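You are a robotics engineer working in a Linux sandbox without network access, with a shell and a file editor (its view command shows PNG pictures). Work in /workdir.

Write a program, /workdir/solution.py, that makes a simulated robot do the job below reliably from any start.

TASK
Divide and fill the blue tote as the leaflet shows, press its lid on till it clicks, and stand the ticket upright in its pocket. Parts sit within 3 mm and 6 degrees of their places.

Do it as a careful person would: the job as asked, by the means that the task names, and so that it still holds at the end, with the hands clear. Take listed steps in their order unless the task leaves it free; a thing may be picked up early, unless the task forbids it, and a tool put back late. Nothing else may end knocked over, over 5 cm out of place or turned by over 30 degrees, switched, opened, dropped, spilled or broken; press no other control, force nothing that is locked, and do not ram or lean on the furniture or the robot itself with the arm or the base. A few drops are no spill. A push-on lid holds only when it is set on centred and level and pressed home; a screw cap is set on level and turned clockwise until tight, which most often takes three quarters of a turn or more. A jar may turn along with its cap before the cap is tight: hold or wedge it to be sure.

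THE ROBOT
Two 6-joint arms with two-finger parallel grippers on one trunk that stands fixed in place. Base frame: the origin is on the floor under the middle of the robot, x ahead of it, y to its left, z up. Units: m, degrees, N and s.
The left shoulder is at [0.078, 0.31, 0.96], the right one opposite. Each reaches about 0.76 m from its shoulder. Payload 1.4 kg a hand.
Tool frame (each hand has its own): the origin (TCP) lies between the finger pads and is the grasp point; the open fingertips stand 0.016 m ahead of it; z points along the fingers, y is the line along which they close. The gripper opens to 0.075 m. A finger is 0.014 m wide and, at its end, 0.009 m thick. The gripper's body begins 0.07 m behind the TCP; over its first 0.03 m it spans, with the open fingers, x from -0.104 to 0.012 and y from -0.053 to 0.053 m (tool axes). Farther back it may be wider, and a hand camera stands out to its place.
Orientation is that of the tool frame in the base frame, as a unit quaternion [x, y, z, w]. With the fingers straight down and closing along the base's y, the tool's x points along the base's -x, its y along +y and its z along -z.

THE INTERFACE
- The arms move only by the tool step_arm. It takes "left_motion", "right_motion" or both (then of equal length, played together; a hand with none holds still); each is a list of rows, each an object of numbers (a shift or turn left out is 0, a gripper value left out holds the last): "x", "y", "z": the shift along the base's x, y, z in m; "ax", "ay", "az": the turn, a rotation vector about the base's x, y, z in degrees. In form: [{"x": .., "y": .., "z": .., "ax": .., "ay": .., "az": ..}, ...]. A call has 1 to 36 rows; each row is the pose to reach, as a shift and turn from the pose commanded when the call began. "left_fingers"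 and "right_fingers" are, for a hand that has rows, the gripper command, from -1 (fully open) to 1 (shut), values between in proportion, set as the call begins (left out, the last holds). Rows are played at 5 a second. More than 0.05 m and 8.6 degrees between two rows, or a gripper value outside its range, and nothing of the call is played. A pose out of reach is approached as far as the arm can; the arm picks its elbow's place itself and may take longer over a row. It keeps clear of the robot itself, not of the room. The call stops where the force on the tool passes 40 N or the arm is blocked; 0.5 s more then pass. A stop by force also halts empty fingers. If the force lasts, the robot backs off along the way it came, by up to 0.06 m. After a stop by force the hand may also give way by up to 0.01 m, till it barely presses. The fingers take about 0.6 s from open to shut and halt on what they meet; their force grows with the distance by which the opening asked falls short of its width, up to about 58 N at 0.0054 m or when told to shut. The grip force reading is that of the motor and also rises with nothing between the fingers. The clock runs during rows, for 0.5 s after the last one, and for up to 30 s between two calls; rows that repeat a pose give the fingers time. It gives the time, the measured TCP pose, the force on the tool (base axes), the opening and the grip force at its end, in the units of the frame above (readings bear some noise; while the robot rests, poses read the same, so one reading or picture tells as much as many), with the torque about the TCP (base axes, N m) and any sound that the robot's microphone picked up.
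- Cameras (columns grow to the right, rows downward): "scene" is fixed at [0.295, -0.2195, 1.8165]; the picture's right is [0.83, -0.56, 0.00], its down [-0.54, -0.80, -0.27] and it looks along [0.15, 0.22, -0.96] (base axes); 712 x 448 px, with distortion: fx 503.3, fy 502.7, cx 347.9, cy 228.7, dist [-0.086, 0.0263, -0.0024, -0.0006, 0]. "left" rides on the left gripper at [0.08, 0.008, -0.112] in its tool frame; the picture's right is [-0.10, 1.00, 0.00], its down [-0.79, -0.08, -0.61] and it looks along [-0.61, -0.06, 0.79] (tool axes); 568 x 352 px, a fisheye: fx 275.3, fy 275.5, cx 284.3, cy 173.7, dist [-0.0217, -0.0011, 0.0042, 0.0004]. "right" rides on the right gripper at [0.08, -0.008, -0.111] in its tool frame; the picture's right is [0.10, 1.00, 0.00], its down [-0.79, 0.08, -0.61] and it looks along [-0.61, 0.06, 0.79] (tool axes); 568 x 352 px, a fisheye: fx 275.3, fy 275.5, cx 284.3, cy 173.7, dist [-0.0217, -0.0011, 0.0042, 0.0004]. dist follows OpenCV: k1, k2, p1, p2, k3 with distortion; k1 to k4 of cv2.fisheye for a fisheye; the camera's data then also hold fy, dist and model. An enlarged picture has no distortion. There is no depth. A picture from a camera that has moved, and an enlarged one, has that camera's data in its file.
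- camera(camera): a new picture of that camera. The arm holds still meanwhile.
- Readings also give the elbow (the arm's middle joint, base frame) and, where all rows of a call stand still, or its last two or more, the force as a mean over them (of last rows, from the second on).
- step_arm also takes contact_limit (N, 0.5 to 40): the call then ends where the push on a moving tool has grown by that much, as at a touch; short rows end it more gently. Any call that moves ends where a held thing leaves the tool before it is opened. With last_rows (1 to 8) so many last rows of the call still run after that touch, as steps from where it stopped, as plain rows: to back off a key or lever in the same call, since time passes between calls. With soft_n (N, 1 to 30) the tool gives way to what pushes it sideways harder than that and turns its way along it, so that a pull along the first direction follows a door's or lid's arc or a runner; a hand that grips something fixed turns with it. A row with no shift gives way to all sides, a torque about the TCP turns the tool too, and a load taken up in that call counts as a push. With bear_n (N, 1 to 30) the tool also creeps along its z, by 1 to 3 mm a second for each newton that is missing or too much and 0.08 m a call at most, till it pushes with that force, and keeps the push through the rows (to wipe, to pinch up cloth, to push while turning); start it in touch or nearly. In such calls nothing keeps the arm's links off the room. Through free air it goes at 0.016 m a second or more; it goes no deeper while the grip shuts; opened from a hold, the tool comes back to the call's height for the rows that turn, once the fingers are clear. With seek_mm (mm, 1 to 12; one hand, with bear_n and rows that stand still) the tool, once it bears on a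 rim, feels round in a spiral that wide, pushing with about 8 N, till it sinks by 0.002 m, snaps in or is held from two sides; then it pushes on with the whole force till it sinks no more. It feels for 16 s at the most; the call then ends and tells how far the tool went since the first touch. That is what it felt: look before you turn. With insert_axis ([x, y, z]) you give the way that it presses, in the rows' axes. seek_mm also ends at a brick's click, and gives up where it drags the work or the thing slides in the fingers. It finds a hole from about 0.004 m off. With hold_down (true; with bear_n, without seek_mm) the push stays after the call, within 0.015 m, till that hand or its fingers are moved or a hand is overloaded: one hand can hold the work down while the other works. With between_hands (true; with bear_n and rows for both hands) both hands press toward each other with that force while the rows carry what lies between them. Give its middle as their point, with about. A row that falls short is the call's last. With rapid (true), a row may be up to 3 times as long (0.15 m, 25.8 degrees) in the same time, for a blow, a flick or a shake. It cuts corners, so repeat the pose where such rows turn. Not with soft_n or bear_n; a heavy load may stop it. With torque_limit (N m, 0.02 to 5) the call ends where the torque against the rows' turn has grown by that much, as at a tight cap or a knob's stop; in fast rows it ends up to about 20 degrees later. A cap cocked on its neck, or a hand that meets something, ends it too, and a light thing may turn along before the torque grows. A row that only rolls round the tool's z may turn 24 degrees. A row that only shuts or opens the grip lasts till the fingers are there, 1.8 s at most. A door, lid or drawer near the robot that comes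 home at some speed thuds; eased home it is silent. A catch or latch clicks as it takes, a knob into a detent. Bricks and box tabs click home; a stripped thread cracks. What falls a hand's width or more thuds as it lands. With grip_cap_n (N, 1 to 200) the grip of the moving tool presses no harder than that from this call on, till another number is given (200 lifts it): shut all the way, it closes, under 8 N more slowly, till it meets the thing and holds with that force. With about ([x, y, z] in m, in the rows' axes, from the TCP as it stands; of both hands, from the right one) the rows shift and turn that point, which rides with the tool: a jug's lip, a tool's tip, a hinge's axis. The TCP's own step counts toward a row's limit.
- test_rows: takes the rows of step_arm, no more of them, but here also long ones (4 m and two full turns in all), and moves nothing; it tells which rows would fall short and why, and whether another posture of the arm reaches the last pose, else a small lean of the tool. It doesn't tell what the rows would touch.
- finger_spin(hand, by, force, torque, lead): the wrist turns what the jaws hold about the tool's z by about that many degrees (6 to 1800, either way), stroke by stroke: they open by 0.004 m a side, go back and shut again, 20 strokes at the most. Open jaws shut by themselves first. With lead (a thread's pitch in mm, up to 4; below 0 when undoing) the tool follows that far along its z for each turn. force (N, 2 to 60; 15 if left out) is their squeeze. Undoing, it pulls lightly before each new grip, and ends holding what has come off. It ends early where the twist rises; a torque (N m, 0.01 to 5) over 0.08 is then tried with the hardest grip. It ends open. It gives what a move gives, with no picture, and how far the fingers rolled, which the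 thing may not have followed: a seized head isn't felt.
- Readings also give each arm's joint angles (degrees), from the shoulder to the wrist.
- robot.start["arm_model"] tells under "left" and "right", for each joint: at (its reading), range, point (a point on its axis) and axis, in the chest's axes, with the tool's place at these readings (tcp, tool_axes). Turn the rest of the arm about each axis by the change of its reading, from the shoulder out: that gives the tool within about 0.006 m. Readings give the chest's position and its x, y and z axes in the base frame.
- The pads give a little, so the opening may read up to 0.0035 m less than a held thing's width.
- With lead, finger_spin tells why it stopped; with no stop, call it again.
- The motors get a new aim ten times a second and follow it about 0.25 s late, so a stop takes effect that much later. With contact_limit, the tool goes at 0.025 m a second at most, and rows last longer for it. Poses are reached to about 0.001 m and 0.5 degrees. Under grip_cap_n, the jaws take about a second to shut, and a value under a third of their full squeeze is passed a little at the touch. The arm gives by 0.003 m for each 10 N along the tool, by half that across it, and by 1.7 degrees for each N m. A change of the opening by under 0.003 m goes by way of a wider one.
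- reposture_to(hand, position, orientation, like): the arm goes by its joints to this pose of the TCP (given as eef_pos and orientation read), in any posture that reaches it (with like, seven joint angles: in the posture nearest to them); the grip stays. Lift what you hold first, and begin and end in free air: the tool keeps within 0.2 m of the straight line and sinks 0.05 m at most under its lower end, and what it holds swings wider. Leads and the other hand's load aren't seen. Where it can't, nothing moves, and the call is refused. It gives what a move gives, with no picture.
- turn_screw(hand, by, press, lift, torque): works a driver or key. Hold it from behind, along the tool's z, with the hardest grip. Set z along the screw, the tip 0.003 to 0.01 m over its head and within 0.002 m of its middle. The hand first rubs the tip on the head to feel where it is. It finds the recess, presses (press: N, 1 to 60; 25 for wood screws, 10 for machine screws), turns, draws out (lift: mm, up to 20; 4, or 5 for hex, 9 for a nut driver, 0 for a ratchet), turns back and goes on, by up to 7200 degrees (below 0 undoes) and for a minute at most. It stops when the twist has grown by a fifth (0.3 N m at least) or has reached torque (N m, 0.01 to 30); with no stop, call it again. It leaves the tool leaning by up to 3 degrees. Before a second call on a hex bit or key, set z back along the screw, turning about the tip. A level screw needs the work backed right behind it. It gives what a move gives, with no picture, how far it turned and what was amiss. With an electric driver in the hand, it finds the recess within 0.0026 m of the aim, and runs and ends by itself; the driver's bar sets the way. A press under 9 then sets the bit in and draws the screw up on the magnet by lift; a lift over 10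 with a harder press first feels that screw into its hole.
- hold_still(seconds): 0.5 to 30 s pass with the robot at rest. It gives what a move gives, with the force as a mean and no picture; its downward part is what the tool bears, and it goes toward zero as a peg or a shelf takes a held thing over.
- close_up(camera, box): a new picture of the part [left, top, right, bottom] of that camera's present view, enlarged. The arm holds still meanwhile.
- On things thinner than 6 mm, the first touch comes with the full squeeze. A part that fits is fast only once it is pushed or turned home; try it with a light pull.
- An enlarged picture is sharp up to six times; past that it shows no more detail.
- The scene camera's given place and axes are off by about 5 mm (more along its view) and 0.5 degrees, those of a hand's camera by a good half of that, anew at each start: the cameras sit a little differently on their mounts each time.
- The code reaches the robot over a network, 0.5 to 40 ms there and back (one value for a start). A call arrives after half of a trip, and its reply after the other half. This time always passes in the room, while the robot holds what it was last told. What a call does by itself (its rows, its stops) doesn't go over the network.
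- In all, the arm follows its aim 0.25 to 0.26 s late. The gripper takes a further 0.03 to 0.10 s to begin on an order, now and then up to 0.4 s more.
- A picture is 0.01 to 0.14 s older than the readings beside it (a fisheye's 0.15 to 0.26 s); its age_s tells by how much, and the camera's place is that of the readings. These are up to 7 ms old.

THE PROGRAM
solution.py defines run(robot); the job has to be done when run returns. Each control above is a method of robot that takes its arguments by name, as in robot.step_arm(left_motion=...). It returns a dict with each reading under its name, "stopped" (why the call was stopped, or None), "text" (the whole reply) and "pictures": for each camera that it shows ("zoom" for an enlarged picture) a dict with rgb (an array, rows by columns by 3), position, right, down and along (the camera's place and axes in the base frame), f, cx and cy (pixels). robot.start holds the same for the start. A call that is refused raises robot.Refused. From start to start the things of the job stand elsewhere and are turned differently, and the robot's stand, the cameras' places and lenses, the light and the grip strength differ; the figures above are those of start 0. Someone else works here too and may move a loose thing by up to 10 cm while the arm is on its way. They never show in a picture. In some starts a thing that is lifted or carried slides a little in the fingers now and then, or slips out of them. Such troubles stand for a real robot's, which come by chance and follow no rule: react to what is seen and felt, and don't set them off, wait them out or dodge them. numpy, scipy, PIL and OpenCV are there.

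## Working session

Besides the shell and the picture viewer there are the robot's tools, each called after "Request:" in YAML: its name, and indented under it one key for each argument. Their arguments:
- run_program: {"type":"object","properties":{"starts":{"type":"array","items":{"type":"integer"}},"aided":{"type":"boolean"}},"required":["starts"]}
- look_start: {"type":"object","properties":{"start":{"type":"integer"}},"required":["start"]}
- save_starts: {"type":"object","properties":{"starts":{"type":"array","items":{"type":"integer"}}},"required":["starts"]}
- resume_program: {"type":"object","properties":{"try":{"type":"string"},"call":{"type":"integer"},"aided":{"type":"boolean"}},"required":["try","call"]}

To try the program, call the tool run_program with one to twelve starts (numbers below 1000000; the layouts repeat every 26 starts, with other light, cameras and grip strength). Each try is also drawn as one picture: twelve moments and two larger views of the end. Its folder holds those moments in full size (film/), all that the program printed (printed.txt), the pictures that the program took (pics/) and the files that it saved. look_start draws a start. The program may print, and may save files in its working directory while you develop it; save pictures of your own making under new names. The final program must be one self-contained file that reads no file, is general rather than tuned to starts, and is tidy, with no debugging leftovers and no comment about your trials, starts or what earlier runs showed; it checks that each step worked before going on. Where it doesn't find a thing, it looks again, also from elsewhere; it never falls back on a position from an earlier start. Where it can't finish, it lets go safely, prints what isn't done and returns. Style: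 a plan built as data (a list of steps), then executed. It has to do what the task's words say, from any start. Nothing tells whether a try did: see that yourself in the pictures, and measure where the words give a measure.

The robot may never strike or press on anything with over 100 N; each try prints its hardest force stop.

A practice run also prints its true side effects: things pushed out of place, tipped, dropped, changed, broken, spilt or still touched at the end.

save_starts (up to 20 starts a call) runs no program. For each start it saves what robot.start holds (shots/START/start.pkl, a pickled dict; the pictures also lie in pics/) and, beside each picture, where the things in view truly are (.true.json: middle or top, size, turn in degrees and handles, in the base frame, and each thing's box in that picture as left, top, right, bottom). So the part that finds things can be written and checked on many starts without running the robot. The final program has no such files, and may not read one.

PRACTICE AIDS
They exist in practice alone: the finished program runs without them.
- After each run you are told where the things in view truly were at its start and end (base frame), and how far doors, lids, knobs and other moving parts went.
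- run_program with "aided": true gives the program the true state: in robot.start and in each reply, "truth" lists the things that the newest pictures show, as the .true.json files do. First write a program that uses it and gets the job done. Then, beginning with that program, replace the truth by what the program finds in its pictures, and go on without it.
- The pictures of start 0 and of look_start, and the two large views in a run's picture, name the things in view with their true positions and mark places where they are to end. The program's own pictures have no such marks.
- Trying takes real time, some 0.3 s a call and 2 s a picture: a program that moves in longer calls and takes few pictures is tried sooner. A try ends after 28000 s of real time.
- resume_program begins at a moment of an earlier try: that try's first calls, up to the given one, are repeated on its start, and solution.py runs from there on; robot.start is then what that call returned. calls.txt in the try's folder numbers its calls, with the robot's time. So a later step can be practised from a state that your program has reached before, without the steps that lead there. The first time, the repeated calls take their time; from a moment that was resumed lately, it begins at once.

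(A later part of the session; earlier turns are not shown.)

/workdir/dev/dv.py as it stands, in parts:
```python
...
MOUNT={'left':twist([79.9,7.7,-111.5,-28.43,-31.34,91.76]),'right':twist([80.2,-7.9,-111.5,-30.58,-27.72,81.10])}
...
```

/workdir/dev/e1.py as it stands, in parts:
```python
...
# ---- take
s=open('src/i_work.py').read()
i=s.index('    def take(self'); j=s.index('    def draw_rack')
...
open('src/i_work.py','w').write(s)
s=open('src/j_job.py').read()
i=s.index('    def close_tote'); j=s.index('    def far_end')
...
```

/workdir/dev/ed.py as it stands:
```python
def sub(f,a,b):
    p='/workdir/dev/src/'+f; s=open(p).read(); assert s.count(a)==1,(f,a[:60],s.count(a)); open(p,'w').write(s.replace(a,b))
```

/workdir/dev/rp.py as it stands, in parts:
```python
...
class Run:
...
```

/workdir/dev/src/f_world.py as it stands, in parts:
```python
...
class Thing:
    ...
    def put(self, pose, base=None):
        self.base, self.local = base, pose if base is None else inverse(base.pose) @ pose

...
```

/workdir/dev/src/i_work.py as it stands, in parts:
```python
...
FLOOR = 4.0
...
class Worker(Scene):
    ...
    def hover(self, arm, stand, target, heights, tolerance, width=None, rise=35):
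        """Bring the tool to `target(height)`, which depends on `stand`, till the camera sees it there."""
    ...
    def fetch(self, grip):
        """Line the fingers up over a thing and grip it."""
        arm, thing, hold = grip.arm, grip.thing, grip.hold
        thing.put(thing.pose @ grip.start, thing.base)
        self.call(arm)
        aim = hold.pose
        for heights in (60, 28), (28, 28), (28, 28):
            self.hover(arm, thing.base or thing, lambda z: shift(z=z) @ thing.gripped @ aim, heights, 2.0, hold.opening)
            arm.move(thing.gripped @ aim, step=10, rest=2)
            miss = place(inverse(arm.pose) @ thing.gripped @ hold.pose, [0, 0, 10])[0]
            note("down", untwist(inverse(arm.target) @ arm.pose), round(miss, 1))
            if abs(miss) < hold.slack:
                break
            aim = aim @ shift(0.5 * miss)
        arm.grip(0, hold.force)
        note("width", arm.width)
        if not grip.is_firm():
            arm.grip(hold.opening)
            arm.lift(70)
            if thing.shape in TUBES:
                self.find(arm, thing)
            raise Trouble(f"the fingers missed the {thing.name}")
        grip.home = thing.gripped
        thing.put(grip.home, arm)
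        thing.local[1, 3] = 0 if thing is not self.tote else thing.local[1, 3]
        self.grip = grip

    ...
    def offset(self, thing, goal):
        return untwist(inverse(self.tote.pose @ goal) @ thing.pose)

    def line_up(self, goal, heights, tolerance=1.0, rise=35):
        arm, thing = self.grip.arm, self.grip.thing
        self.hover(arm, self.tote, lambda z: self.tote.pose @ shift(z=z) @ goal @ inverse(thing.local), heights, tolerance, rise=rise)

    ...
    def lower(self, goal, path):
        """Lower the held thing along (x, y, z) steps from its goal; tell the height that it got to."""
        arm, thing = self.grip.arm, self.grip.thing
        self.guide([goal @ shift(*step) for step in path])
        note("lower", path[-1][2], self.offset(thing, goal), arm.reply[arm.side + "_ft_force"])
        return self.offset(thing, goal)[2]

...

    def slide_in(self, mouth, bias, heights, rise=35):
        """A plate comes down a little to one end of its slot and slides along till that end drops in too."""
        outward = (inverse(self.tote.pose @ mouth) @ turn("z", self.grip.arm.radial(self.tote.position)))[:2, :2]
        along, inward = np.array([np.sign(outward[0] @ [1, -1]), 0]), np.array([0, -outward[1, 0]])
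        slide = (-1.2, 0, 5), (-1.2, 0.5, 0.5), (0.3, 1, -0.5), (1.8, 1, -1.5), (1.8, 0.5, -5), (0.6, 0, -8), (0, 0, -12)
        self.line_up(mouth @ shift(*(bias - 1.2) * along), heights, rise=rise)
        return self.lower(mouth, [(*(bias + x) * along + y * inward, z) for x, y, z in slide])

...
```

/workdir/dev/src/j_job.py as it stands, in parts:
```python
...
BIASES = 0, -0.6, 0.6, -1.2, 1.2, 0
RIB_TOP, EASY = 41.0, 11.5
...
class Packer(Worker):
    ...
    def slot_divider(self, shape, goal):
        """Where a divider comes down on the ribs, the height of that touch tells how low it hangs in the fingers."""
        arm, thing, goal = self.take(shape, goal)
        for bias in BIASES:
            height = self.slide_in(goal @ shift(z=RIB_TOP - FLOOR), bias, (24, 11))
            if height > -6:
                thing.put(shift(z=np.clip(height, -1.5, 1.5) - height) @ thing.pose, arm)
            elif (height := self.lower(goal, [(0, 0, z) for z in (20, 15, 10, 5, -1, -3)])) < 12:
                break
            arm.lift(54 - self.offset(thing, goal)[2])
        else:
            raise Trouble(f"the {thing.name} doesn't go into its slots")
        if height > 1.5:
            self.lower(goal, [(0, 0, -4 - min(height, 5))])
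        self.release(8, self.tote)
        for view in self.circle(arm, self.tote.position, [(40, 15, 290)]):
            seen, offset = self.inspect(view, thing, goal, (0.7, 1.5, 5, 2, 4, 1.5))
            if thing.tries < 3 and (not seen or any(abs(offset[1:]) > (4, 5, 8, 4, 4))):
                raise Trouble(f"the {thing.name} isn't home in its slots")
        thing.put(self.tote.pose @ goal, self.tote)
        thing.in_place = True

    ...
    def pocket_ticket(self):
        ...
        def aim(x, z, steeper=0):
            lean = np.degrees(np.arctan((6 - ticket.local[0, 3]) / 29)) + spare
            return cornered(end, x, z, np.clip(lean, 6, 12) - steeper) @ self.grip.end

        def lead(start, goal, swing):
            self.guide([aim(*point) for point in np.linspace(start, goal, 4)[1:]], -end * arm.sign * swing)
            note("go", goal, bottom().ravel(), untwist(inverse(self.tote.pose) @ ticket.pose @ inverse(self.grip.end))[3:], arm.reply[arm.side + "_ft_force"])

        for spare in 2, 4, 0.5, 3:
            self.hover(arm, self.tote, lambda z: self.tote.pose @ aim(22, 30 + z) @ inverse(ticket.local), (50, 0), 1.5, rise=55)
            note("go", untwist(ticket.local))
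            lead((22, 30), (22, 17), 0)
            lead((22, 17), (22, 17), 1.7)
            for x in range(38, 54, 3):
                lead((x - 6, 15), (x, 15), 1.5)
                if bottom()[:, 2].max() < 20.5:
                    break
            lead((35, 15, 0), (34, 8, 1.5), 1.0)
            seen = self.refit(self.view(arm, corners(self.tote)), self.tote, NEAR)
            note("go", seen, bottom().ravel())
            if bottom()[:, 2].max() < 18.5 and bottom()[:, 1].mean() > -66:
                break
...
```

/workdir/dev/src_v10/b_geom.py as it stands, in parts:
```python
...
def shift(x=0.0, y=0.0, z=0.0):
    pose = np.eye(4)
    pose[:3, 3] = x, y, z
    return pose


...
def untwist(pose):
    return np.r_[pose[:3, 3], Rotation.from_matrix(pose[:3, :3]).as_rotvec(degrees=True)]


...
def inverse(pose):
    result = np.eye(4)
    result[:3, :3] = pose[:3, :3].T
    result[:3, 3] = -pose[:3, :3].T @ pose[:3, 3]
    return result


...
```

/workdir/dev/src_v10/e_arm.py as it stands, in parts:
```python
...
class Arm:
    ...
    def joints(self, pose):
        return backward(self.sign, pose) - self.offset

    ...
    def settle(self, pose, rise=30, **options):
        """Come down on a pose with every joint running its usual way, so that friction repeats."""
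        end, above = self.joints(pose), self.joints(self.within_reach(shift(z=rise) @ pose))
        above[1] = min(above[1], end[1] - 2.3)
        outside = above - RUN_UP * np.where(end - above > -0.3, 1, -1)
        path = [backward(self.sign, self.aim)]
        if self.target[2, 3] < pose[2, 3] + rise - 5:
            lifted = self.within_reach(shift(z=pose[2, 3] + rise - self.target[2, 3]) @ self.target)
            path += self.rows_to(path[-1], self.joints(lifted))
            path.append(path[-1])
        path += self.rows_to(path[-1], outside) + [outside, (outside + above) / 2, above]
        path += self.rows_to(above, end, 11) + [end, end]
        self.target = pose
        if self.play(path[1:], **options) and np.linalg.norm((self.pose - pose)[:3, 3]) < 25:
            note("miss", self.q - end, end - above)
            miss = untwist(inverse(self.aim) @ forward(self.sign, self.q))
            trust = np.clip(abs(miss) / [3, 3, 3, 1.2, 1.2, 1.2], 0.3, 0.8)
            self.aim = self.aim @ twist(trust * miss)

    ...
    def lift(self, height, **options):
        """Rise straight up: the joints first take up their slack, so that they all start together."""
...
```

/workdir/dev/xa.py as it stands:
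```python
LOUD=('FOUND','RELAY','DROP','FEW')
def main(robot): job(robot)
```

```bash
cd /workdir/dev; python3 - <<'E'
from ed import sub
sub('i_work.py','''        for heights in (60, 28), (28, 28), (28, 28):
            self.hover(arm, thing.base or thing, lambda z: shift(z=z) @ thing.gripped @ aim, heights, 2.0, hold.opening)''',
'''        for last in False, False, False, True:
            self.hover(arm, thing.base or thing, lambda z: shift(z=z) @ thing.gripped @ aim, (60, 28), 2.0, hold.opening)''')
sub('i_work.py','''            if abs(miss) < hold.slack:
                break
            aim = aim @ shift(0.5 * miss)
''','''            if abs(miss) < hold.slack or last:
                break
            aim = aim @ shift(0.5 * miss)
            arm.lift(60)
''')
sub('e_arm.py','''        outside = above''','''        if abs(above[3] - end[3]) < 2.3:
            above[3] = end[3] + 2.3 * np.sign(end[3] - self.joints(shift(z=-15) @ pose)[3])
        outside = above''')
sub('i_work.py','''    def slide_in(self, mouth, bias, heights, rise=35):
        """A plate comes down a little to one end of its slot and slides along till that end drops in too."""
''','''    def slide_in(self, mouth, bias, aside):
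        """A divider comes down a little to one end of its slot and slides along till that end drops in too."""
''')
sub('i_work.py','''* along), heights, rise=rise)
        return self.lower(mouth, [(*(bias + x) * along + y * inward, z) for x, y, z in slide])''','''* along), (24, 11))
        return self.lower(mouth, [(*(bias + x) * along + y * inward + [0, aside], z) for x, y, z in slide])''')
sub('i_work.py','''    def line_up(self, goal, heights, tolerance=1.0, rise=35):''','''    def line_up(self, goal, heights, tolerance=1.0):''')
sub('i_work.py','''heights, tolerance, rise=rise)''','''heights, tolerance)''')
sub('j_job.py','''        for bias in BIASES:
            height = self.slide_in(goal @ shift(z=RIB_TOP - FLOOR), bias, (24, 11))
            if height > -6:
                thing.put(shift(z=np.clip(height, -1.5, 1.5) - height) @ thing.pose, arm)
            elif (height := self.lower(goal, [(0, 0, z) for z in (20, 15, 10, 5, -1, -3)])) < 12:
                break
''','''        aside = 0.0
        for bias in BIASES:
            height = self.slide_in(goal @ shift(z=RIB_TOP - FLOOR), bias, aside)
            stray = self.offset(thing, goal)[1]
            if height > -6:
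                thing.put(shift(z=np.clip(height, -1.5, 1.5) - height) @ thing.pose, arm)
            elif abs(stray) < 3 and (height := self.lower(goal, [(0, aside, z) for z in (20, 15, 10, 5, -1, -3)])) < 16.5:
                break
            aside = np.clip(aside - 0.7 * stray * (abs(stray) > 1.2), -7, 7)
''')
sub('j_job.py','''self.lower(goal, [(0, 0, -4 - min(height, 5))])''','''self.lower(goal, [(0, aside, -4 - min(height, 5))])''')
sub('j_job.py','''for x in range(38, 54, 3):''','''for x in range(38, 60, 3):''')
sub('j_job.py','''for spare in 2, 4, 0.5, 3:''','''for spare in 2, 0.5, 3.5, 1:''')
sub('j_job.py','''np.clip(lean, 6, 12)''','''np.clip(lean, 6, 10)''')
E
sh build.sh xa.py; python3 lint.py | grep -v "unused local"; grep -n "rise" src/*.py | cut -c1-140
```

```text
1766 solution.py
unused globals ['save', 'restore']
src/e_arm.py:106:    def settle(self, pose, rise=30, **options):
src/e_arm.py:108:        end, above = self.joints(pose), self.joints(self.within_reach(shift(z=rise) @ pose))
src/e_arm.py:114:        if self.target[2, 3] < pose[2, 3] + rise - 5:
src/e_arm.py:115:            lifted = self.within_reach(shift(z=pose[2, 3] + rise - self.target[2, 3]) @ self.target)
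src/g_scene.py:52:            arm.settle(arm.within_reach(pose), rise=5, width=0)
src/g_scene.py:65:                    arm.settle(pose, rise=15, width=0)
src/i_work.py:119:    def hover(self, arm, stand, target, heights, tolerance, width=None, rise=35):
src/i_work.py:123:            arm.settle(arm.within_reach(target(heights[stage])), rise, width=width if stage or held else 0)
src/j_job.py:221:            self.hover(arm, self.tote, lambda z: self.tote.pose @ aim(22, 30 + z) @ inverse(ticket.local), (50, 0), 1.5, ri
```

Request:
run_program:
  starts: [218,215,221,222,223,224,225,226]
  aided: true

```text
start 218: the program ran to its end; ended at 975 s after 475 calls; force stops 0; side effects: none; picture: runs/044_start218/film.png
truly, at the start (base frame, m): blue tote middle [0.477, 0.09, 0.765], turned -90.0 degrees; long divider middle [0.528, 0.347, 0.765], turned -106.0 degrees; short divider middle [0.601, 0.326, 0.765], turned -106.0 degrees; long divider middle [0.565, 0.336, 0.765], turned -106.0 degrees; short divider middle [0.638, 0.316, 0.765], turned -106.0 degrees; blacked spacer tube middle [0.584, -0.142, 0.77], turned -69.0 degrees; blacked spacer tube middle [0.377, 0.013, 0.77], turned -47.0 degrees; blacked spacer tube middle [0.492, -0.185, 0.77], turned 158.0 degrees; grooved chrome ferrule middle [0.511, -0.112, 0.77], turned 67.0 degrees; grooved chrome ferrule middle [0.396, -0.046, 0.77], turned -8.0 degrees; grooved chrome ferrule middle [0.628, -0.022, 0.77], turned -80.0 degrees; anodised grip sleeve middle [0.76, -0.183, 0.77], turned 106.0 degrees; anodised grip sleeve middle [0.635, -0.264, 0.77], turned -23.0 degrees; anodised grip sleeve middle [0.479, -0.273, 0.77], turned -80.0 degrees; batch ticket middle [0.491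, 0.357, 0.768], turned -106.0 degrees; tote lid middle [0.642, 0.138, 0.767], turned 79.0 degrees
truly, at the end (base frame, m): blue tote middle [0.455, 0.098, 0.765], turned -29.0 degrees; long divider middle [0.464, 0.114, 0.766], turned 151.0 degrees; short divider middle [0.439, 0.113, 0.766], turned 61.0 degrees; long divider middle [0.446, 0.082, 0.766], turned 151.0 degrees; short divider middle [0.477, 0.092, 0.766], turned 61.0 degrees; blacked spacer tube middle [0.476, 0.046, 0.777], turned -41.0 degrees; blacked spacer tube middle [0.401, 0.089, 0.777], turned -49.0 degrees; blacked spacer tube middle [0.438, 0.068, 0.777], turned -160.0 degrees; grooved chrome ferrule middle [0.455, 0.099, 0.777], turned 93.0 degrees; grooved chrome ferrule middle [0.417, 0.12, 0.777], turned 20.0 degrees; grooved chrome ferrule middle [0.492, 0.076, 0.777], turned -50.0 degrees; anodised grip sleeve middle [0.513, 0.11, 0.777], turned 83.0 degrees; anodised grip sleeve middle [0.474, 0.133, 0.777], turned 20.0 degrees; anodised grip sleeve middle [0.437, 0.154, 0.777], turned -67.0 degrees; batch ticket middle [0.427, 0.046, 0.769], turned 151.0 degrees; tote lid middle [0.458, 0.103, 0.808], turned 151.0 degrees
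The tote is filled and shut, and the ticket stands in its pocket.
calls 475 time 975.1

start 215: the program ran to its end; ended at 1773 s after 953 calls; force stops 0; side effects: none; picture: runs/044_start215/film.png
truly, at the start (base frame, m): blue tote middle [0.307, 0.045, 0.765], turned -60.0 degrees; long divider middle [0.345, 0.284, 0.765], turned -86.0 degrees; short divider middle [0.421, 0.289, 0.765], turned -86.0 degrees; long divider middle [0.383, 0.286, 0.765], turned -86.0 degrees; short divider middle [0.459, 0.292, 0.765], turned -86.0 degrees; blacked spacer tube middle [0.391, -0.267, 0.77], turned 19.0 degrees; blacked spacer tube middle [0.507, -0.068, 0.77], turned 140.0 degrees; blacked spacer tube middle [0.563, -0.317, 0.77], turned -46.0 degrees; grooved chrome ferrule middle [0.271, -0.134, 0.77], turned -123.0 degrees; grooved chrome ferrule middle [0.227, -0.282, 0.77], turned 7.0 degrees; grooved chrome ferrule middle [0.383, -0.206, 0.77], turned 88.0 degrees; anodised grip sleeve middle [0.257, -0.216, 0.77], turned -142.0 degrees; anodised grip sleeve middle [0.501, -0.191, 0.77], turned 13.0 degrees; anodised grip sleeve middle [0.544, -0.253, 0.77], turned 89.0 degrees; batch ticket middle [0.307, 0.281, 0.768], turned -86.0 degrees; tote lid middle [0.507, 0.108, 0.767], turned -98.0 degrees
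truly, at the end (base frame, m): blue tote middle [0.314, 0.044, 0.765], turned 152.0 degrees; long divider middle [0.323, 0.06, 0.766], turned -28.0 degrees; short divider middle [0.33, 0.029, 0.766], turned -118.0 degrees; long divider middle [0.305, 0.028, 0.766], turned -28.0 degrees; short divider middle [0.292, 0.049, 0.766], turned -118.0 degrees; blacked spacer tube middle [0.292, 0.095, 0.777], turned 99.0 degrees; blacked spacer tube middle [0.366, 0.055, 0.777], turned 141.0 degrees; blacked spacer tube middle [0.329, 0.075, 0.777], turned 16.0 degrees; grooved chrome ferrule middle [0.352, 0.025, 0.777], turned -151.0 degrees; grooved chrome ferrule middle [0.275, 0.065, 0.777], turned -7.0 degrees; grooved chrome ferrule middle [0.314, 0.045, 0.777], turned 135.0 degrees; anodised grip sleeve middle [0.259, 0.03, 0.777], turned -156.0 degrees; anodised grip sleeve middle [0.295, 0.01, 0.777], turned 60.0 degrees; anodised grip sleeve middle [0.333, -0.011, 0.777], turned -156.0 degrees; batch ticket middle [0.306, 0.281, 0.768], turned -85.0 degrees; tote lid middle [0.311, 0.04, 0.808], turned 152.0 degrees
#32 FEW ['tote', 'lid', 'rack', 'short divider', 'short divider', 'long divider', 'long divider', 'ticket', 'red sleeve', 'red sleeve', 'red sleeve', 'black tube', 'black tube', 'black tube', 'chrome ferrule', 'chrome ferrule']
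Trouble while trying to stand the ticket in its pocket: the ticket doesn't go into the pocket
Trouble while trying to stand the ticket in its pocket: the ticket doesn't go into the pocket
Trouble while trying to stand the ticket in its pocket: the ticket doesn't go into the pocket
Trouble while trying to stand the ticket in its pocket: the ticket doesn't go into the pocket
Trouble while trying to stand the ticket in its pocket: the ticket doesn't go into the pocket
Trouble while trying to stand the ticket in its pocket: the ticket doesn't go into the pocket
Trouble while trying to stand the ticket in its pocket: the ticket doesn't go into the pocket
Not done: stand the ticket in its pocket; see that the ticket stands upright
calls 953 time 1773.1

start 221: the program ran to its end; ended at 996 s after 473 calls; force stops 0; side effects: none; picture: runs/044_start221/film.png
truly, at the start (base frame, m): blue tote middle [0.301, -0.013, 0.765], turned -6.0 degrees; long divider middle [0.384, 0.306, 0.765], turned -81.0 degrees; short divider middle [0.459, 0.318, 0.765], turned -81.0 degrees; long divider middle [0.421, 0.312, 0.765], turned -81.0 degrees; short divider middle [0.496, 0.324, 0.765], turned -81.0 degrees; blacked spacer tube middle [0.224, 0.111, 0.77], turned -120.0 degrees; blacked spacer tube middle [0.309, -0.242, 0.77], turned 35.0 degrees; blacked spacer tube middle [0.403, -0.144, 0.77], turned -39.0 degrees; grooved chrome ferrule middle [0.52, -0.267, 0.77], turned -168.0 degrees; grooved chrome ferrule middle [0.408, -0.283, 0.77], turned -117.0 degrees; grooved chrome ferrule middle [0.555, -0.148, 0.77], turned -88.0 degrees; anodised grip sleeve middle [0.465, -0.187, 0.77], turned 146.0 degrees; anodised grip sleeve middle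 [0.255, -0.142, 0.77], turned 24.0 degrees; anodised grip sleeve middle [0.52, 0.028, 0.77], turned -114.0 degrees; batch ticket middle [0.346, 0.3, 0.768], turned -81.0 degrees; tote lid middle [0.491, 0.158, 0.767], turned 7.0 degrees
truly, at the end (base frame, m): blue tote middle [0.303, 0.0, 0.765], turned 140.0 degrees; long divider middle [0.315, 0.013, 0.766], turned -40.0 degrees; short divider middle [0.316, -0.018, 0.766], turned -130.0 degrees; long divider middle [0.291, -0.014, 0.766], turned -40.0 degrees; short divider middle [0.283, 0.009, 0.766], turned -130.0 degrees; blacked spacer tube middle [0.294, 0.053, 0.777], turned -160.0 degrees; blacked spacer tube middle [0.357, -0.001, 0.777], turned 114.0 degrees; blacked spacer tube middle [0.325, 0.026, 0.777], turned -20.0 degrees; grooved chrome ferrule middle [0.304, 0.002, 0.777], turned -116.0 degrees; grooved chrome ferrule middle [0.27, 0.029, 0.777], turned -32.0 degrees; anodised grip sleeve middle [0.278, -0.029, 0.777], turned -179.0 degrees; anodised grip sleeve middle [0.246, -0.005, 0.777], turned 43.0 degrees; anodised grip sleeve middle [0.311, -0.057, 0.777], turned -34.0 degrees; batch ticket middle [0.34, 0.044, 0.769], turned -40.0 degrees; tote lid middle [0.3, -0.004, 0.808], turned -40.0 degrees; divider stand middle [0.419, 0.312, 0.749], turned -81.0 degrees
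#187 FOUND red sleeve [503.1 -53.3 740. ] [-11.  -81.8   0. ] 0 [(0.83, 166)]
Trouble while trying to stand a red sleeve in its cell: the red sleeve wasn't where it had been
The tote is filled and shut, and the ticket stands in its pocket.
calls 473 time 996.3

start 222: the program ran to its end; ended at 961 s after 462 calls; force stops 0; side effects: none; picture: runs/044_start222/film.png
truly, at the start (base frame, m): blue tote middle [0.372, -0.007, 0.765], turned 89.0 degrees; long divider middle [0.372, 0.239, 0.765], turned -87.0 degrees; short divider middle [0.448, 0.243, 0.765], turned -87.0 degrees; long divider middle [0.41, 0.241, 0.765], turned -87.0 degrees; short divider middle [0.486, 0.245, 0.765], turned -87.0 degrees; blacked spacer tube middle [0.311, 0.14, 0.77], turned -178.0 degrees; blacked spacer tube middle [0.364, -0.26, 0.77], turned 132.0 degrees; blacked spacer tube middle [0.569, -0.312, 0.77], turned 119.0 degrees; grooved chrome ferrule middle [0.657, -0.237, 0.77], turned -59.0 degrees; grooved chrome ferrule middle [0.305, -0.162, 0.77], turned 143.0 degrees; grooved chrome ferrule middle [0.438, -0.3, 0.77], turned 68.0 degrees; anodised grip sleeve middle [0.481, -0.363, 0.77], turned -178.0 degrees; anodised grip sleeve middle [0.537, -0.14, 0.77], turned 5.0 degrees; anodised grip sleeve middle [0.366, -0.17, 0.77], turned 155.0 degrees; batch ticket middle [0.334, 0.238, 0.768], turned -87.0 degrees; tote lid middle [0.544, -0.01, 0.767], turned -90.0 degrees
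truly, at the end (base frame, m): blue tote middle [0.373, -0.001, 0.765], turned 135.0 degrees; long divider middle [0.386, 0.012, 0.766], turned -45.0 degrees; short divider middle [0.384, -0.021, 0.766], turned -135.0 degrees; long divider middle [0.36, -0.014, 0.766], turned -45.0 degrees; short divider middle [0.354, 0.01, 0.766], turned -135.0 degrees; blacked spacer tube middle [0.366, 0.052, 0.777], turned -163.0 degrees; blacked spacer tube middle [0.428, -0.006, 0.777], turned 89.0 degrees; blacked spacer tube middle [0.396, 0.023, 0.777], turned 163.0 degrees; grooved chrome ferrule middle [0.406, -0.032, 0.777], turned 155.0 degrees; grooved chrome ferrule middle [0.371, 0.003, 0.777], turned 116.0 degrees; anodised grip sleeve middle [0.375, -0.059, 0.777], turned -164.0 degrees; anodised grip sleeve middle [0.314, 0.0, 0.777], turned 154.0 degrees; batch ticket middle [0.413, 0.04, 0.769], turned -45.0 degrees; tote lid middle [0.369, -0.005, 0.808], turned -44.0 degrees; divider stand middle [0.407, 0.241, 0.749], turned -87.0 degrees
Trouble while trying to stand a black tube in its cell: the black tube stands 2.6 mm off its place
The tote is filled and shut, and the ticket stands in its pocket.
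calls 462 time 961.2

start 223: the program ran to its end; ended at 960 s after 451 calls; force stops 0; side effects: none; picture: runs/044_start223/film.png
truly, at the start (base frame, m): blue tote middle [0.338, 0.015, 0.765], turned 11.0 degrees; long divider middle [0.409, 0.267, 0.765], turned -113.0 degrees; short divider middle [0.479, 0.237, 0.765], turned -113.0 degrees; long divider middle [0.444, 0.252, 0.765], turned -113.0 degrees; short divider middle [0.514, 0.222, 0.765], turned -113.0 degrees; blacked spacer tube middle [0.551, -0.158, 0.77], turned 34.0 degrees; blacked spacer tube middle [0.25, -0.212, 0.77], turned 96.0 degrees; blacked spacer tube middle [0.389, -0.244, 0.77], turned -75.0 degrees; grooved chrome ferrule middle [0.408, -0.148, 0.77], turned 59.0 degrees; grooved chrome ferrule middle [0.262, -0.276, 0.77], turned -118.0 degrees; grooved chrome ferrule middle [0.329, -0.137, 0.77], turned 103.0 degrees; anodised grip sleeve middle [0.282, -0.396, 0.77], turned -131.0 degrees; anodised grip sleeve middle [0.482, -0.335, 0.77], turned -124.0 degrees; anodised grip sleeve middle [0.384, -0.348, 0.77], turned 153.0 degrees; batch ticket middle [0.374, 0.282, 0.768], turned -113.0 degrees; tote lid middle [0.494, 0.04, 0.767], turned -90.0 degrees
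truly, at the end (base frame, m): blue tote middle [0.336, 0.016, 0.765], turned -29.0 degrees; long divider middle [0.345, 0.033, 0.766], turned 151.0 degrees; short divider middle [0.32, 0.032, 0.766], turned 61.0 degrees; long divider middle [0.327, 0.0, 0.766], turned 151.0 degrees; short divider middle [0.357, 0.011, 0.766], turned 61.0 degrees; blacked spacer tube middle [0.317, -0.015, 0.777], turned 79.0 degrees; blacked spacer tube middle [0.281, 0.007, 0.777], turned -29.0 degrees; grooved chrome ferrule middle [0.332, 0.019, 0.777], turned 90.0 degrees; grooved chrome ferrule middle [0.298, 0.038, 0.777], turned 134.0 degrees; anodised grip sleeve middle [0.357, 0.053, 0.777], turned -79.0 degrees; anodised grip sleeve middle [0.319, 0.074, 0.777], turned -87.0 degrees; batch ticket middle [0.308, -0.036, 0.769], turned 151.0 degrees; tote lid middle [0.339, 0.021, 0.808], turned -29.0 degrees; divider stand middle [0.446, 0.251, 0.749], turned -113.0 degrees; nail box middle [0.302, -0.695, 0.751], turned -82.0 degrees; pin packet middle [0.387, -0.695, 0.749], turned -102.0 degrees
Trouble while trying to stand a chrome ferrule in its cell: the chrome ferrule isn't seen in the fingers
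Trouble while trying to stand a chrome ferrule in its cell: the chrome ferrule isn't seen in the fingers
Trouble while trying to stand a chrome ferrule in its cell: the chrome ferrule isn't seen in the fingers
The tote is filled and shut, and the ticket stands in its pocket.
calls 451 time 959.8

start 224: the program ran to its end; ended at 1380 s after 630 calls; force stops 0; side effects: none; picture: runs/044_start224/film.png
truly, at the start (base frame, m): blue tote middle [0.366, 0.076, 0.765], turned 60.0 degrees; long divider middle [0.325, 0.281, 0.765], turned -93.0 degrees; short divider middle [0.401, 0.278, 0.765], turned -93.0 degrees; long divider middle [0.363, 0.279, 0.765], turned -93.0 degrees; short divider middle [0.439, 0.276, 0.765], turned -93.0 degrees; blacked spacer tube middle [0.309, -0.209, 0.77], turned -2.0 degrees; blacked spacer tube middle [0.355, -0.235, 0.77], turned -75.0 degrees; blacked spacer tube middle [0.371, -0.185, 0.77], turned 57.0 degrees; grooved chrome ferrule middle [0.589, -0.144, 0.77], turned 48.0 degrees; grooved chrome ferrule middle [0.487, -0.144, 0.77], turned 45.0 degrees; grooved chrome ferrule middle [0.545, -0.083, 0.77], turned 27.0 degrees; anodised grip sleeve middle [0.521, -0.301, 0.77], turned 29.0 degrees; anodised grip sleeve middle [0.551, -0.019, 0.77], turned 115.0 degrees; anodised grip sleeve middle [0.433, -0.225, 0.77], turned 15.0 degrees; batch ticket middle [0.287, 0.283, 0.768], turned -93.0 degrees; tote lid middle [0.557, 0.126, 0.767], turned -1.0 degrees
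truly, at the end (base frame, m): blue tote middle [0.364, 0.086, 0.765], turned 147.0 degrees; long divider middle [0.374, 0.102, 0.766], turned -33.0 degrees; short divider middle [0.379, 0.07, 0.766], turned -123.0 degrees; long divider middle [0.354, 0.071, 0.766], turned -33.0 degrees; short divider middle [0.343, 0.093, 0.766], turned -123.0 degrees; blacked spacer tube middle [0.347, 0.137, 0.777], turned 84.0 degrees; blacked spacer tube middle [0.418, 0.092, 0.777], turned -95.0 degrees; blacked spacer tube middle [0.382, 0.115, 0.777], turned 83.0 degrees; grooved chrome ferrule middle [0.327, 0.112, 0.777], turned 89.0 degrees; grooved chrome ferrule middle [0.365, 0.089, 0.777], turned 78.0 degrees; grooved chrome ferrule middle [0.4, 0.064, 0.777], turned 53.0 degrees; anodised grip sleeve middle [0.343, 0.05, 0.777], turned 88.0 degrees; anodised grip sleeve middle [0.377, 0.03, 0.777], turned 11.0 degrees; batch ticket middle [0.395, 0.134, 0.769], turned -33.0 degrees; tote lid middle [0.361, 0.082, 0.808], turned -33.0 degrees; divider stand middle [0.361, 0.279, 0.749], turned -92.0 degrees
Trouble while trying to stand a red sleeve in its cell: the right arm stopped: stopped in row 9 (right hand): the held thing left the tool; the commanded pose is now the measured one
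#202 DROP red sleeve [542.  -29.2 825.4] [-215.5  -22.3   80.2]
#204 FOUND red sleeve [600.4 -87.6 758. ] [ 58.4 -58.4  18. ] 90 [(0.63, 151)]
#204 RELAY red sleeve [600.4 -87.6 758. ] [ 530.5 -172.7  758. ] right 75
#291 FOUND red sleeve [312.5  61.2 777.6] [13.6 -8.1 27.4] 53 [(0.47, 156), (0.49, 161), (0.51, 99), (0.55, 138), (0.7, 158), (0.57, 92)]
Trouble while trying to stand a red sleeve in its cell: the red sleeve isn't seen standing in its cell
Trouble while trying to stand a red sleeve in its cell: the hand doesn't come to rest over the tote
Trouble while trying to stand a chrome ferrule in its cell: the chrome ferrule stands 3.7 mm off its place
#501 FOUND black tube [ 315.5 -178.   740. ] [-25.4  64.5   0. ] 0 [(0.59, 151)]
Trouble while trying to stand a black tube in its cell: the black tube wasn't where it had been
Trouble while trying to press the lid on till it clicks: the left arm stopped: stopped in row 9 (left hand): the held thing left the tool; the commanded pose is now the measured one
#559 DROP lid [545.5 115.1 829.4] [-136.7 -139.    85.6]
#562 FOUND lid [537.1 114.9 740.8] [-8.4 -0.2  0.8] 1 [(0.9, 325)]
The tote is filled and shut, and the ticket stands in its pocket.
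calls 630 time 1380.3

start 225: the program ran to its end; ended at 972 s after 477 calls; force stops 0; side effects: none; picture: runs/044_start225/film.png
truly, at the start (base frame, m): blue tote middle [0.405, 0.043, 0.765], turned 177.0 degrees; long divider middle [0.452, 0.227, 0.765], turned -60.0 degrees; short divider middle [0.518, 0.265, 0.765], turned -60.0 degrees; long divider middle [0.485, 0.246, 0.765], turned -60.0 degrees; short divider middle [0.551, 0.284, 0.765], turned -60.0 degrees; blacked spacer tube middle [0.42, -0.153, 0.77], turned 37.0 degrees; blacked spacer tube middle [0.361, -0.244, 0.77], turned -152.0 degrees; blacked spacer tube middle [0.499, -0.128, 0.77], turned -141.0 degrees; grooved chrome ferrule middle [0.368, -0.117, 0.77], turned -161.0 degrees; grooved chrome ferrule middle [0.511, -0.198, 0.77], turned 62.0 degrees; grooved chrome ferrule middle [0.586, -0.174, 0.77], turned -21.0 degrees; anodised grip sleeve middle [0.503, -0.307, 0.77], turned 46.0 degrees; anodised grip sleeve middle [0.591, -0.079, 0.77], turned -149.0 degrees; anodised grip sleeve middle [0.417, -0.27, 0.77], turned -114.0 degrees; batch ticket middle [0.419, 0.208, 0.768], turned -60.0 degrees; tote lid middle [0.599, 0.038, 0.767], turned -95.0 degrees
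truly, at the end (base frame, m): blue tote middle [0.404, 0.041, 0.765], turned 140.0 degrees; long divider middle [0.392, 0.027, 0.766], turned -39.0 degrees; short divider middle [0.417, 0.023, 0.766], turned -130.0 degrees; long divider middle [0.416, 0.055, 0.766], turned -40.0 degrees; short divider middle [0.384, 0.05, 0.766], turned -130.0 degrees; blacked spacer tube middle [0.458, 0.042, 0.777], turned 29.0 degrees; blacked spacer tube middle [0.394, 0.097, 0.777], turned -85.0 degrees; blacked spacer tube middle [0.425, 0.067, 0.777], turned -119.0 degrees; grooved chrome ferrule middle [0.371, 0.069, 0.777], turned -155.0 degrees; grooved chrome ferrule middle [0.404, 0.043, 0.777], turned 96.0 degrees; anodised grip sleeve middle [0.379, 0.011, 0.777], turned 97.0 degrees; anodised grip sleeve middle [0.412, -0.016, 0.777], turned -123.0 degrees; batch ticket middle [0.441, 0.086, 0.769], turned -40.0 degrees; tote lid middle [0.4, 0.037, 0.808], turned 141.0 degrees; divider stand middle [0.479, 0.243, 0.749], turned -62.0 degrees; nail box middle [0.402, -0.695, 0.751], turned -82.0 degrees
#195 FOUND red sleeve [ 655.8 -144.4  740. ] [ 64.6 -72.1   0. ] 0 [(0.65, 157)]
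Trouble while trying to stand a red sleeve in its cell: the red sleeve wasn't where it had been
The tote is filled and shut, and the ticket stands in its pocket.
calls 477 time 972.4

start 226: the program ran to its end; ended at 933 s after 440 calls; force stops 0; side effects: none; picture: runs/044_start226/film.png
truly, at the start (base frame, m): blue tote middle [0.382, 0.128, 0.765], turned -88.0 degrees; long divider middle [0.446, 0.329, 0.765], turned -99.0 degrees; short divider middle [0.521, 0.317, 0.765], turned -99.0 degrees; long divider middle [0.484, 0.323, 0.765], turned -99.0 degrees; short divider middle [0.559, 0.311, 0.765], turned -99.0 degrees; blacked spacer tube middle [0.635, -0.193, 0.77], turned 34.0 degrees; blacked spacer tube middle [0.356, -0.229, 0.77], turned -65.0 degrees; blacked spacer tube middle [0.335, -0.009, 0.77], turned -22.0 degrees; grooved chrome ferrule middle [0.566, -0.066, 0.77], turned -119.0 degrees; grooved chrome ferrule middle [0.439, -0.003, 0.77], turned -73.0 degrees; grooved chrome ferrule middle [0.437, -0.062, 0.77], turned -71.0 degrees; anodised grip sleeve middle [0.523, -0.163, 0.77], turned -128.0 degrees; anodised grip sleeve middle [0.33, -0.071, 0.77], turned 74.0 degrees; anodised grip sleeve middle [0.434, -0.13, 0.77], turned -47.0 degrees; batch ticket middle [0.409, 0.335, 0.768], turned -99.0 degrees; tote lid middle [0.557, 0.147, 0.767], turned -92.0 degrees
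truly, at the end (base frame, m): blue tote middle [0.383, 0.129, 0.765], turned -29.0 degrees; long divider middle [0.392, 0.145, 0.766], turned 151.0 degrees; short divider middle [0.367, 0.144, 0.766], turned 61.0 degrees; long divider middle [0.374, 0.113, 0.766], turned 151.0 degrees; short divider middle [0.405, 0.124, 0.766], turned 61.0 degrees; blacked spacer tube middle [0.403, 0.079, 0.777], turned 49.0 degrees; blacked spacer tube middle [0.329, 0.12, 0.777], turned -16.0 degrees; blacked spacer tube middle [0.367, 0.099, 0.777], turned -8.0 degrees; grooved chrome ferrule middle [0.42, 0.11, 0.777], turned -88.0 degrees; grooved chrome ferrule middle [0.383, 0.131, 0.777], turned -56.0 degrees; grooved chrome ferrule middle [0.346, 0.151, 0.777], turned -40.0 degrees; anodised grip sleeve middle [0.402, 0.167, 0.777], turned -82.0 degrees; anodised grip sleeve middle [0.364, 0.184, 0.777], turned 105.0 degrees; anodised grip sleeve middle [0.44, 0.144, 0.777], turned -31.0 degrees; batch ticket middle [0.355, 0.078, 0.769], turned 151.0 degrees; tote lid middle [0.386, 0.134, 0.808], turned -28.0 degrees
The tote is filled and shut, and the ticket stands in its pocket.
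calls 440 time 933.4
```

```bash
cd /workdir/dev; grep -v miss ../runs/044_start215/notes.txt | awk '/TAKE ticket/{c++} c>=1' | cut -c1-150 | head -26; python3 t72.py 044 | cut -c1-190; python3 - <<'E'
from rp import *
for run in ('044_start215','043_start215','044_start221','044_start224'):
    r=Run(run); f=r.fits[-1]; print(run,f['offset'],untwist(inverse(MOUNT['left'])@f['mount']))
E
```

```text
#419 TAKE ticket left 0 3.8
#421 hover rack [-3.9  0.2  1.4 -0.2  6.9  0.1]
#423 hover rack [ 1.2 -0.6 -2.2  0.3  0.5 -0. ]
#424 down [ 1.2 -0.5  0.9  0.3  0.3 -0. ] -1.3
#427 hover rack [ 1.8  0.   0.2  0.1  0.4 -0.1]
#429 hover rack [-0.9 -0.1 -0.1  0.  -0.3  0. ]
#430 down [-1.4 -0.2 -0.   0.1 -0.4  0. ] 2.1
#433 hover rack [-0.1 -0.4 -0.1  0.2 -0.1 -0.1]
#435 hover rack [ 0.2 -0.9  0.5  0.1  0.1  0. ]
#436 down [ 0.6  0.5  0.7  0.1  0.3 -0.2] -1.0
#437 width 62.7
#441 hover tote [ 1.5 -0.7  0.2 -0.7 -0.1 -0.2]
#443 hover tote [ 1.9 -0.2  0.4 -0.4  0.  -0.1]
#445 hover tote [ 1.3  0.   0.8 -0.2 -0.2 -0.2]
#445 go [   1.9    0.2   43.1 -127.1  127.1   -0.3]
#446 go (22, 17) [-22.8 -66.7  18.1  41.  -66.   23. ] [10.2 -4.3  1. ] [0.9, 1.4, 4.2]
#447 go (22, 17) [-22.9 -63.1  18.3  41.  -63.6  23. ] [ 9.2 -4.2 -0.1] [3.1, 2.3, 5.4]
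#448 go (38, 15) [-24.2 -62.4  15.8  39.4 -63.   23.1] [ 9.3 -6.6 -0.1] [-2.9, 4.2, 4.9]
#449 go (41, 15) [-24.2 -62.4  15.4  39.3 -63.   23.1] [ 9.3 -6.9 -0. ] [-3.0, 3.9, 3.5]
#450 go (44, 15) [-24.6 -62.2  14.6  38.8 -62.9  22.8] [ 9.2 -7.4 -0. ] [-5.9, 5.6, 4.6]
#451 go (47, 15) [-25.3 -61.6  14.3  38.1 -62.4  23.1] [ 9.3 -7.9 -0.1] [-2.3, 3.9, 4.7]
#452 go (50, 15) [-27.5 -62.1  13.7  35.9 -62.8  22.8] [ 9.2 -8.1  0. ] [-3.8, 4.1, 4.0]
#453 go (53, 15) [-28.1 -62.2  13.5  35.2 -62.9  22.9] [ 9.2 -8.4  0.1] [-3.8, 4.0, 2.9]
#454 go (56, 15) [-27.4 -62.1  12.7  35.7 -62.8  22.9] [ 9.2 -9.2  0.1] [-5.3, 4.9, 3.0]
#455 go (59, 15) [-27.4 -62.1  12.   35.7 -62.8  22.9] [ 9.3 -9.8  0.2] [-4.8, 5.0, 2.6]
#456 go (34, 8, 1.5) [-27.8 -61.9  15.   35.8 -62.2  22. ] [ 8.8 -6.3  0.2] [3.8, 1.4, 8.6]
044_215 x0.6 -- lean 10.2 true 10 y -63.1 z 18,16 x 24 n8 | -- lean 8.5 true 8 y -62.4 z 18,15 x 22 n8 | -- lean 10.3 true 10 y -61.8 z 18,15 x 23 n8
044_218 x4.2 OK lean 6.3 true 5 y -62.3 z 18,14 x 27 n4
044_221 x4.7 OK lean 6.3 true 7 y -62.8 z 19,16 x 23 n8
044_222 x4.7 -- lean 6.4 true 6 y -61.5 z 18,14 x 26 n3 | OK lean 5.9 true 6 y -61.6 z 19,15 x 27 n4
044_223 x2.3 OK lean 9.2 true 10 y -62.7 z 18,16 x 31 n8
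044_224 x3.8 OK lean 6.6 true 6 y -61.9 z 19,16 x 26 n8
044_225 x5.0 OK lean 6.1 true 6 y -61.1 z 17,14 x 27 n4
044_226 x4.0 OK lean 6.1 true 6 y -63.6 z 19,16 x 28 n4
044_start215 [0.5  0.22 0.08 2.19 2.06 2.65] [-0.95  0.96  1.78 -0.18 -0.15 -0.17]
043_start215 [0.46 0.19 0.32 2.05 2.1  2.58] [-0.72  1.29  1.09 -0.19 -0.15 -0.18]
044_start221 [-0.14  0.69 -0.09  2.34  1.29 -1.21] [ 1.24 -3.36 -3.   -0.09 -0.07 -0.1 ]
044_start224 [ 0.57  0.27  0.01  0.73 -0.85 -1.31] [ 2.91  0.35 -0.04  0.05  0.06  0.11]
```

```bash
cd /workdir/dev; grep -v miss ../runs/044_start223/notes.txt | grep -B4 -A3 "trouble" | cut -c1-170 | head -24; echo; grep -v miss ../runs/044_start224/notes.txt | sed -n '/^#26[0-9]/,/^#29[2-9]/p' | cut -c1-150 | head -40
```

```text
#252 down [-0.6 -0.9 -1.7  0.4  0.2  0. ] 0.5
#253 width 28.9
#257 SLID chrome ferrule 0.23 [0.36, 0.33, 0.43, 0.42, 0.29, 0.36, 0.34, 0.38, 0.29, 0.28, 0.37, 0.25]
#257 HELD chrome ferrule 0.23 151 [-0.2  0.6 -0.8  0.1 -0.6  0. ]
#257 trouble the chrome ferrule isn't seen in the fingers
#260 SLID chrome ferrule 0.23 [0.33, 0.39, 0.39, 0.4, 0.3, 0.33, 0.36, 0.41, 0.31, 0.3, 0.3, 0.26]
#260 HELD chrome ferrule 0.23 152 [-1.1  0.6 -1.1  0.   0.3  0. ]
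#260 trouble the chrome ferrule isn't seen in the fingers
#263 SLID chrome ferrule 0.3 [0.32, 0.39, 0.41, 0.42, 0.29, 0.32, 0.34, 0.37, 0.3, 0.26, 0.3, 0.29]
#263 HELD chrome ferrule 0.3 150 [-0.3  0.6 -1.3  0.   0.   0. ]
#263 trouble the chrome ferrule isn't seen in the fingers
#266 SLID chrome ferrule 0.28 [0.44, 0.4, 0.48, 0.48, 0.36, 0.31, 0.32, 0.32, 0.3, 0.3, 0.41, 0.38]
#266 HELD chrome ferrule 0.48 177 [  0.6   0.7 -19.2  -0.   -1.   -0. ]
#270 TAKE chrome ferrule right 22 3.9

#261 SLID red sleeve 0.39 [0.44, 0.37, 0.21, 0.17, 0.29, 0.21, 0.18, 0.18, 0.6, 0.66, 0.29, 0.3]
#261 HELD red sleeve 0.66 62 [-13.3   0.1  -1.4  -0.   18.5  -0. ]
#261 hover tote [-11.5  -1.5  -1.4   0.1  18.5  -1.7]
#263 HELD red sleeve 0.63 39 [ 0.1  0.2 -0.4  0.   0.1  0. ]
#263 hover tote [-3.9 -2.8  0.8  0.  -0.5  0.4]
#265 HELD red sleeve 0.76 42 [ 0.8  0.3 -0.1  0.   0.6  0. ]
#265 hover tote [0.6 1.  0.7 0.1 0.1 0.2]
#266 lower 54.02407270313963 [ 1.2  3.5 50.9  0.7  0.   0.2] [-4.1, -1.7, 0.3]
#269 PLACED red sleeve False [43.  34.5  4. ] [0. 0. 0. 0. 0. 0.]
#291 FOUND red sleeve [312.5  61.2 777.6] [13.6 -8.1 27.4] 53 [(0.47, 156), (0.49, 161), (0.51, 99), (0.55, 138), (0.7, 158), (0.57, 92)]
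#291 trouble the red sleeve isn't seen standing in its cell
#291 TAKE red sleeve right 52 6.6
#294 hover red sleeve [ 3.3 -3.6 -0.9  1.4 -2.1  0.3]
```

```bash
cd /workdir/dev; ls; wc -l src/*; cat build.sh; ls /workdir
```

```text
006_start18.pkl
006_start2.pkl
009_start14.pkl
a.py
a10.py
a11.py
a12.py
a13.py
a14.py
a15.py
a16.py
a2.py
a3.py
a4.py
a5.py
a6.py
a7.py
a8.py
a9.py
b1.py
berths.pkl
build.sh
cases.py
core.py
d1.py
d2.py
devtail.py
dv.py
e1.py
ed.py
k0.py
lay.py
leaf.py
lint.py
mont.py
p1.py
p10.py
p2.py
p3.py
p4.py
p5.py
p6.py
p7.py
p8.py
p9.py
plot.py
r1.py
r2.py
r3.py
r4.py
r5.py
r6.py
r7.py
r8.py
r9.py
rp.py
s1.py
s2.py
s3.py
s4.py
s5.py
src
src_v1
src_v10
src_v2
src_v3
src_v4
src_v5
src_v6
src_v7
src_v8
src_v9
t1.py
t10.py
t11.py
t12.py
t13.py
t14.py
t15.py
t16.py
t17.py
t2.py
t20.py
t21.py
t22.py
t23.py
t24.py
t25.py
t26.py
t27.py
t3.py
t30.py
t31.py
t32.py
t33.py
t4.py
t40.py
t41.py
t42.py
t43.py
t44.py
t45.py
t46.py
t47.py
t48.py
t49.py
t5.py
t50.py
t51.py
t52.py
t53.py
t54.py
t55.py
t6.py
t60.py
t61.py
t62.py
t63.py
t64.py
t65.py
t66.py
t67.py
t68.py
t69.py
t7.py
t70.py
t71.py
t72.py
t73.py
t74.py
t8.py
t9.py
toteviews.pkl
v0.py
why.py
x1.py
x10.py
x11.py
x12.py
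x13.py
x14.py
x15.py
x16.py
x17.py
x2.py
x3.py
x4.py
x5.py
x6.py
x7.py
x8.py
x9.py
xa.py
xbase.py
   14 src/a_head.py
   93 src/b_geom.py
  181 src/c_shapes.py
  270 src/d_vision.py
  172 src/e_arm.py
   87 src/f_world.py
  150 src/g_scene.py
  100 src/h_plan.py
  351 src/i_work.py
  254 src/j_job.py
   38 src/k_run.py
 1710 total
cd /workdir; if [ -z "$1" ]; then cat dev/src/[a-y]_*.py > solution.py; else cat dev/src/[a-y]_*.py dev/devtail.py dev/$1 > solution.py; fi; python3 -c "import ast;ast.parse(open('solution.py').read())"; wc -l solution.py
dev
pics
runs
shots
solution.py
start0
```

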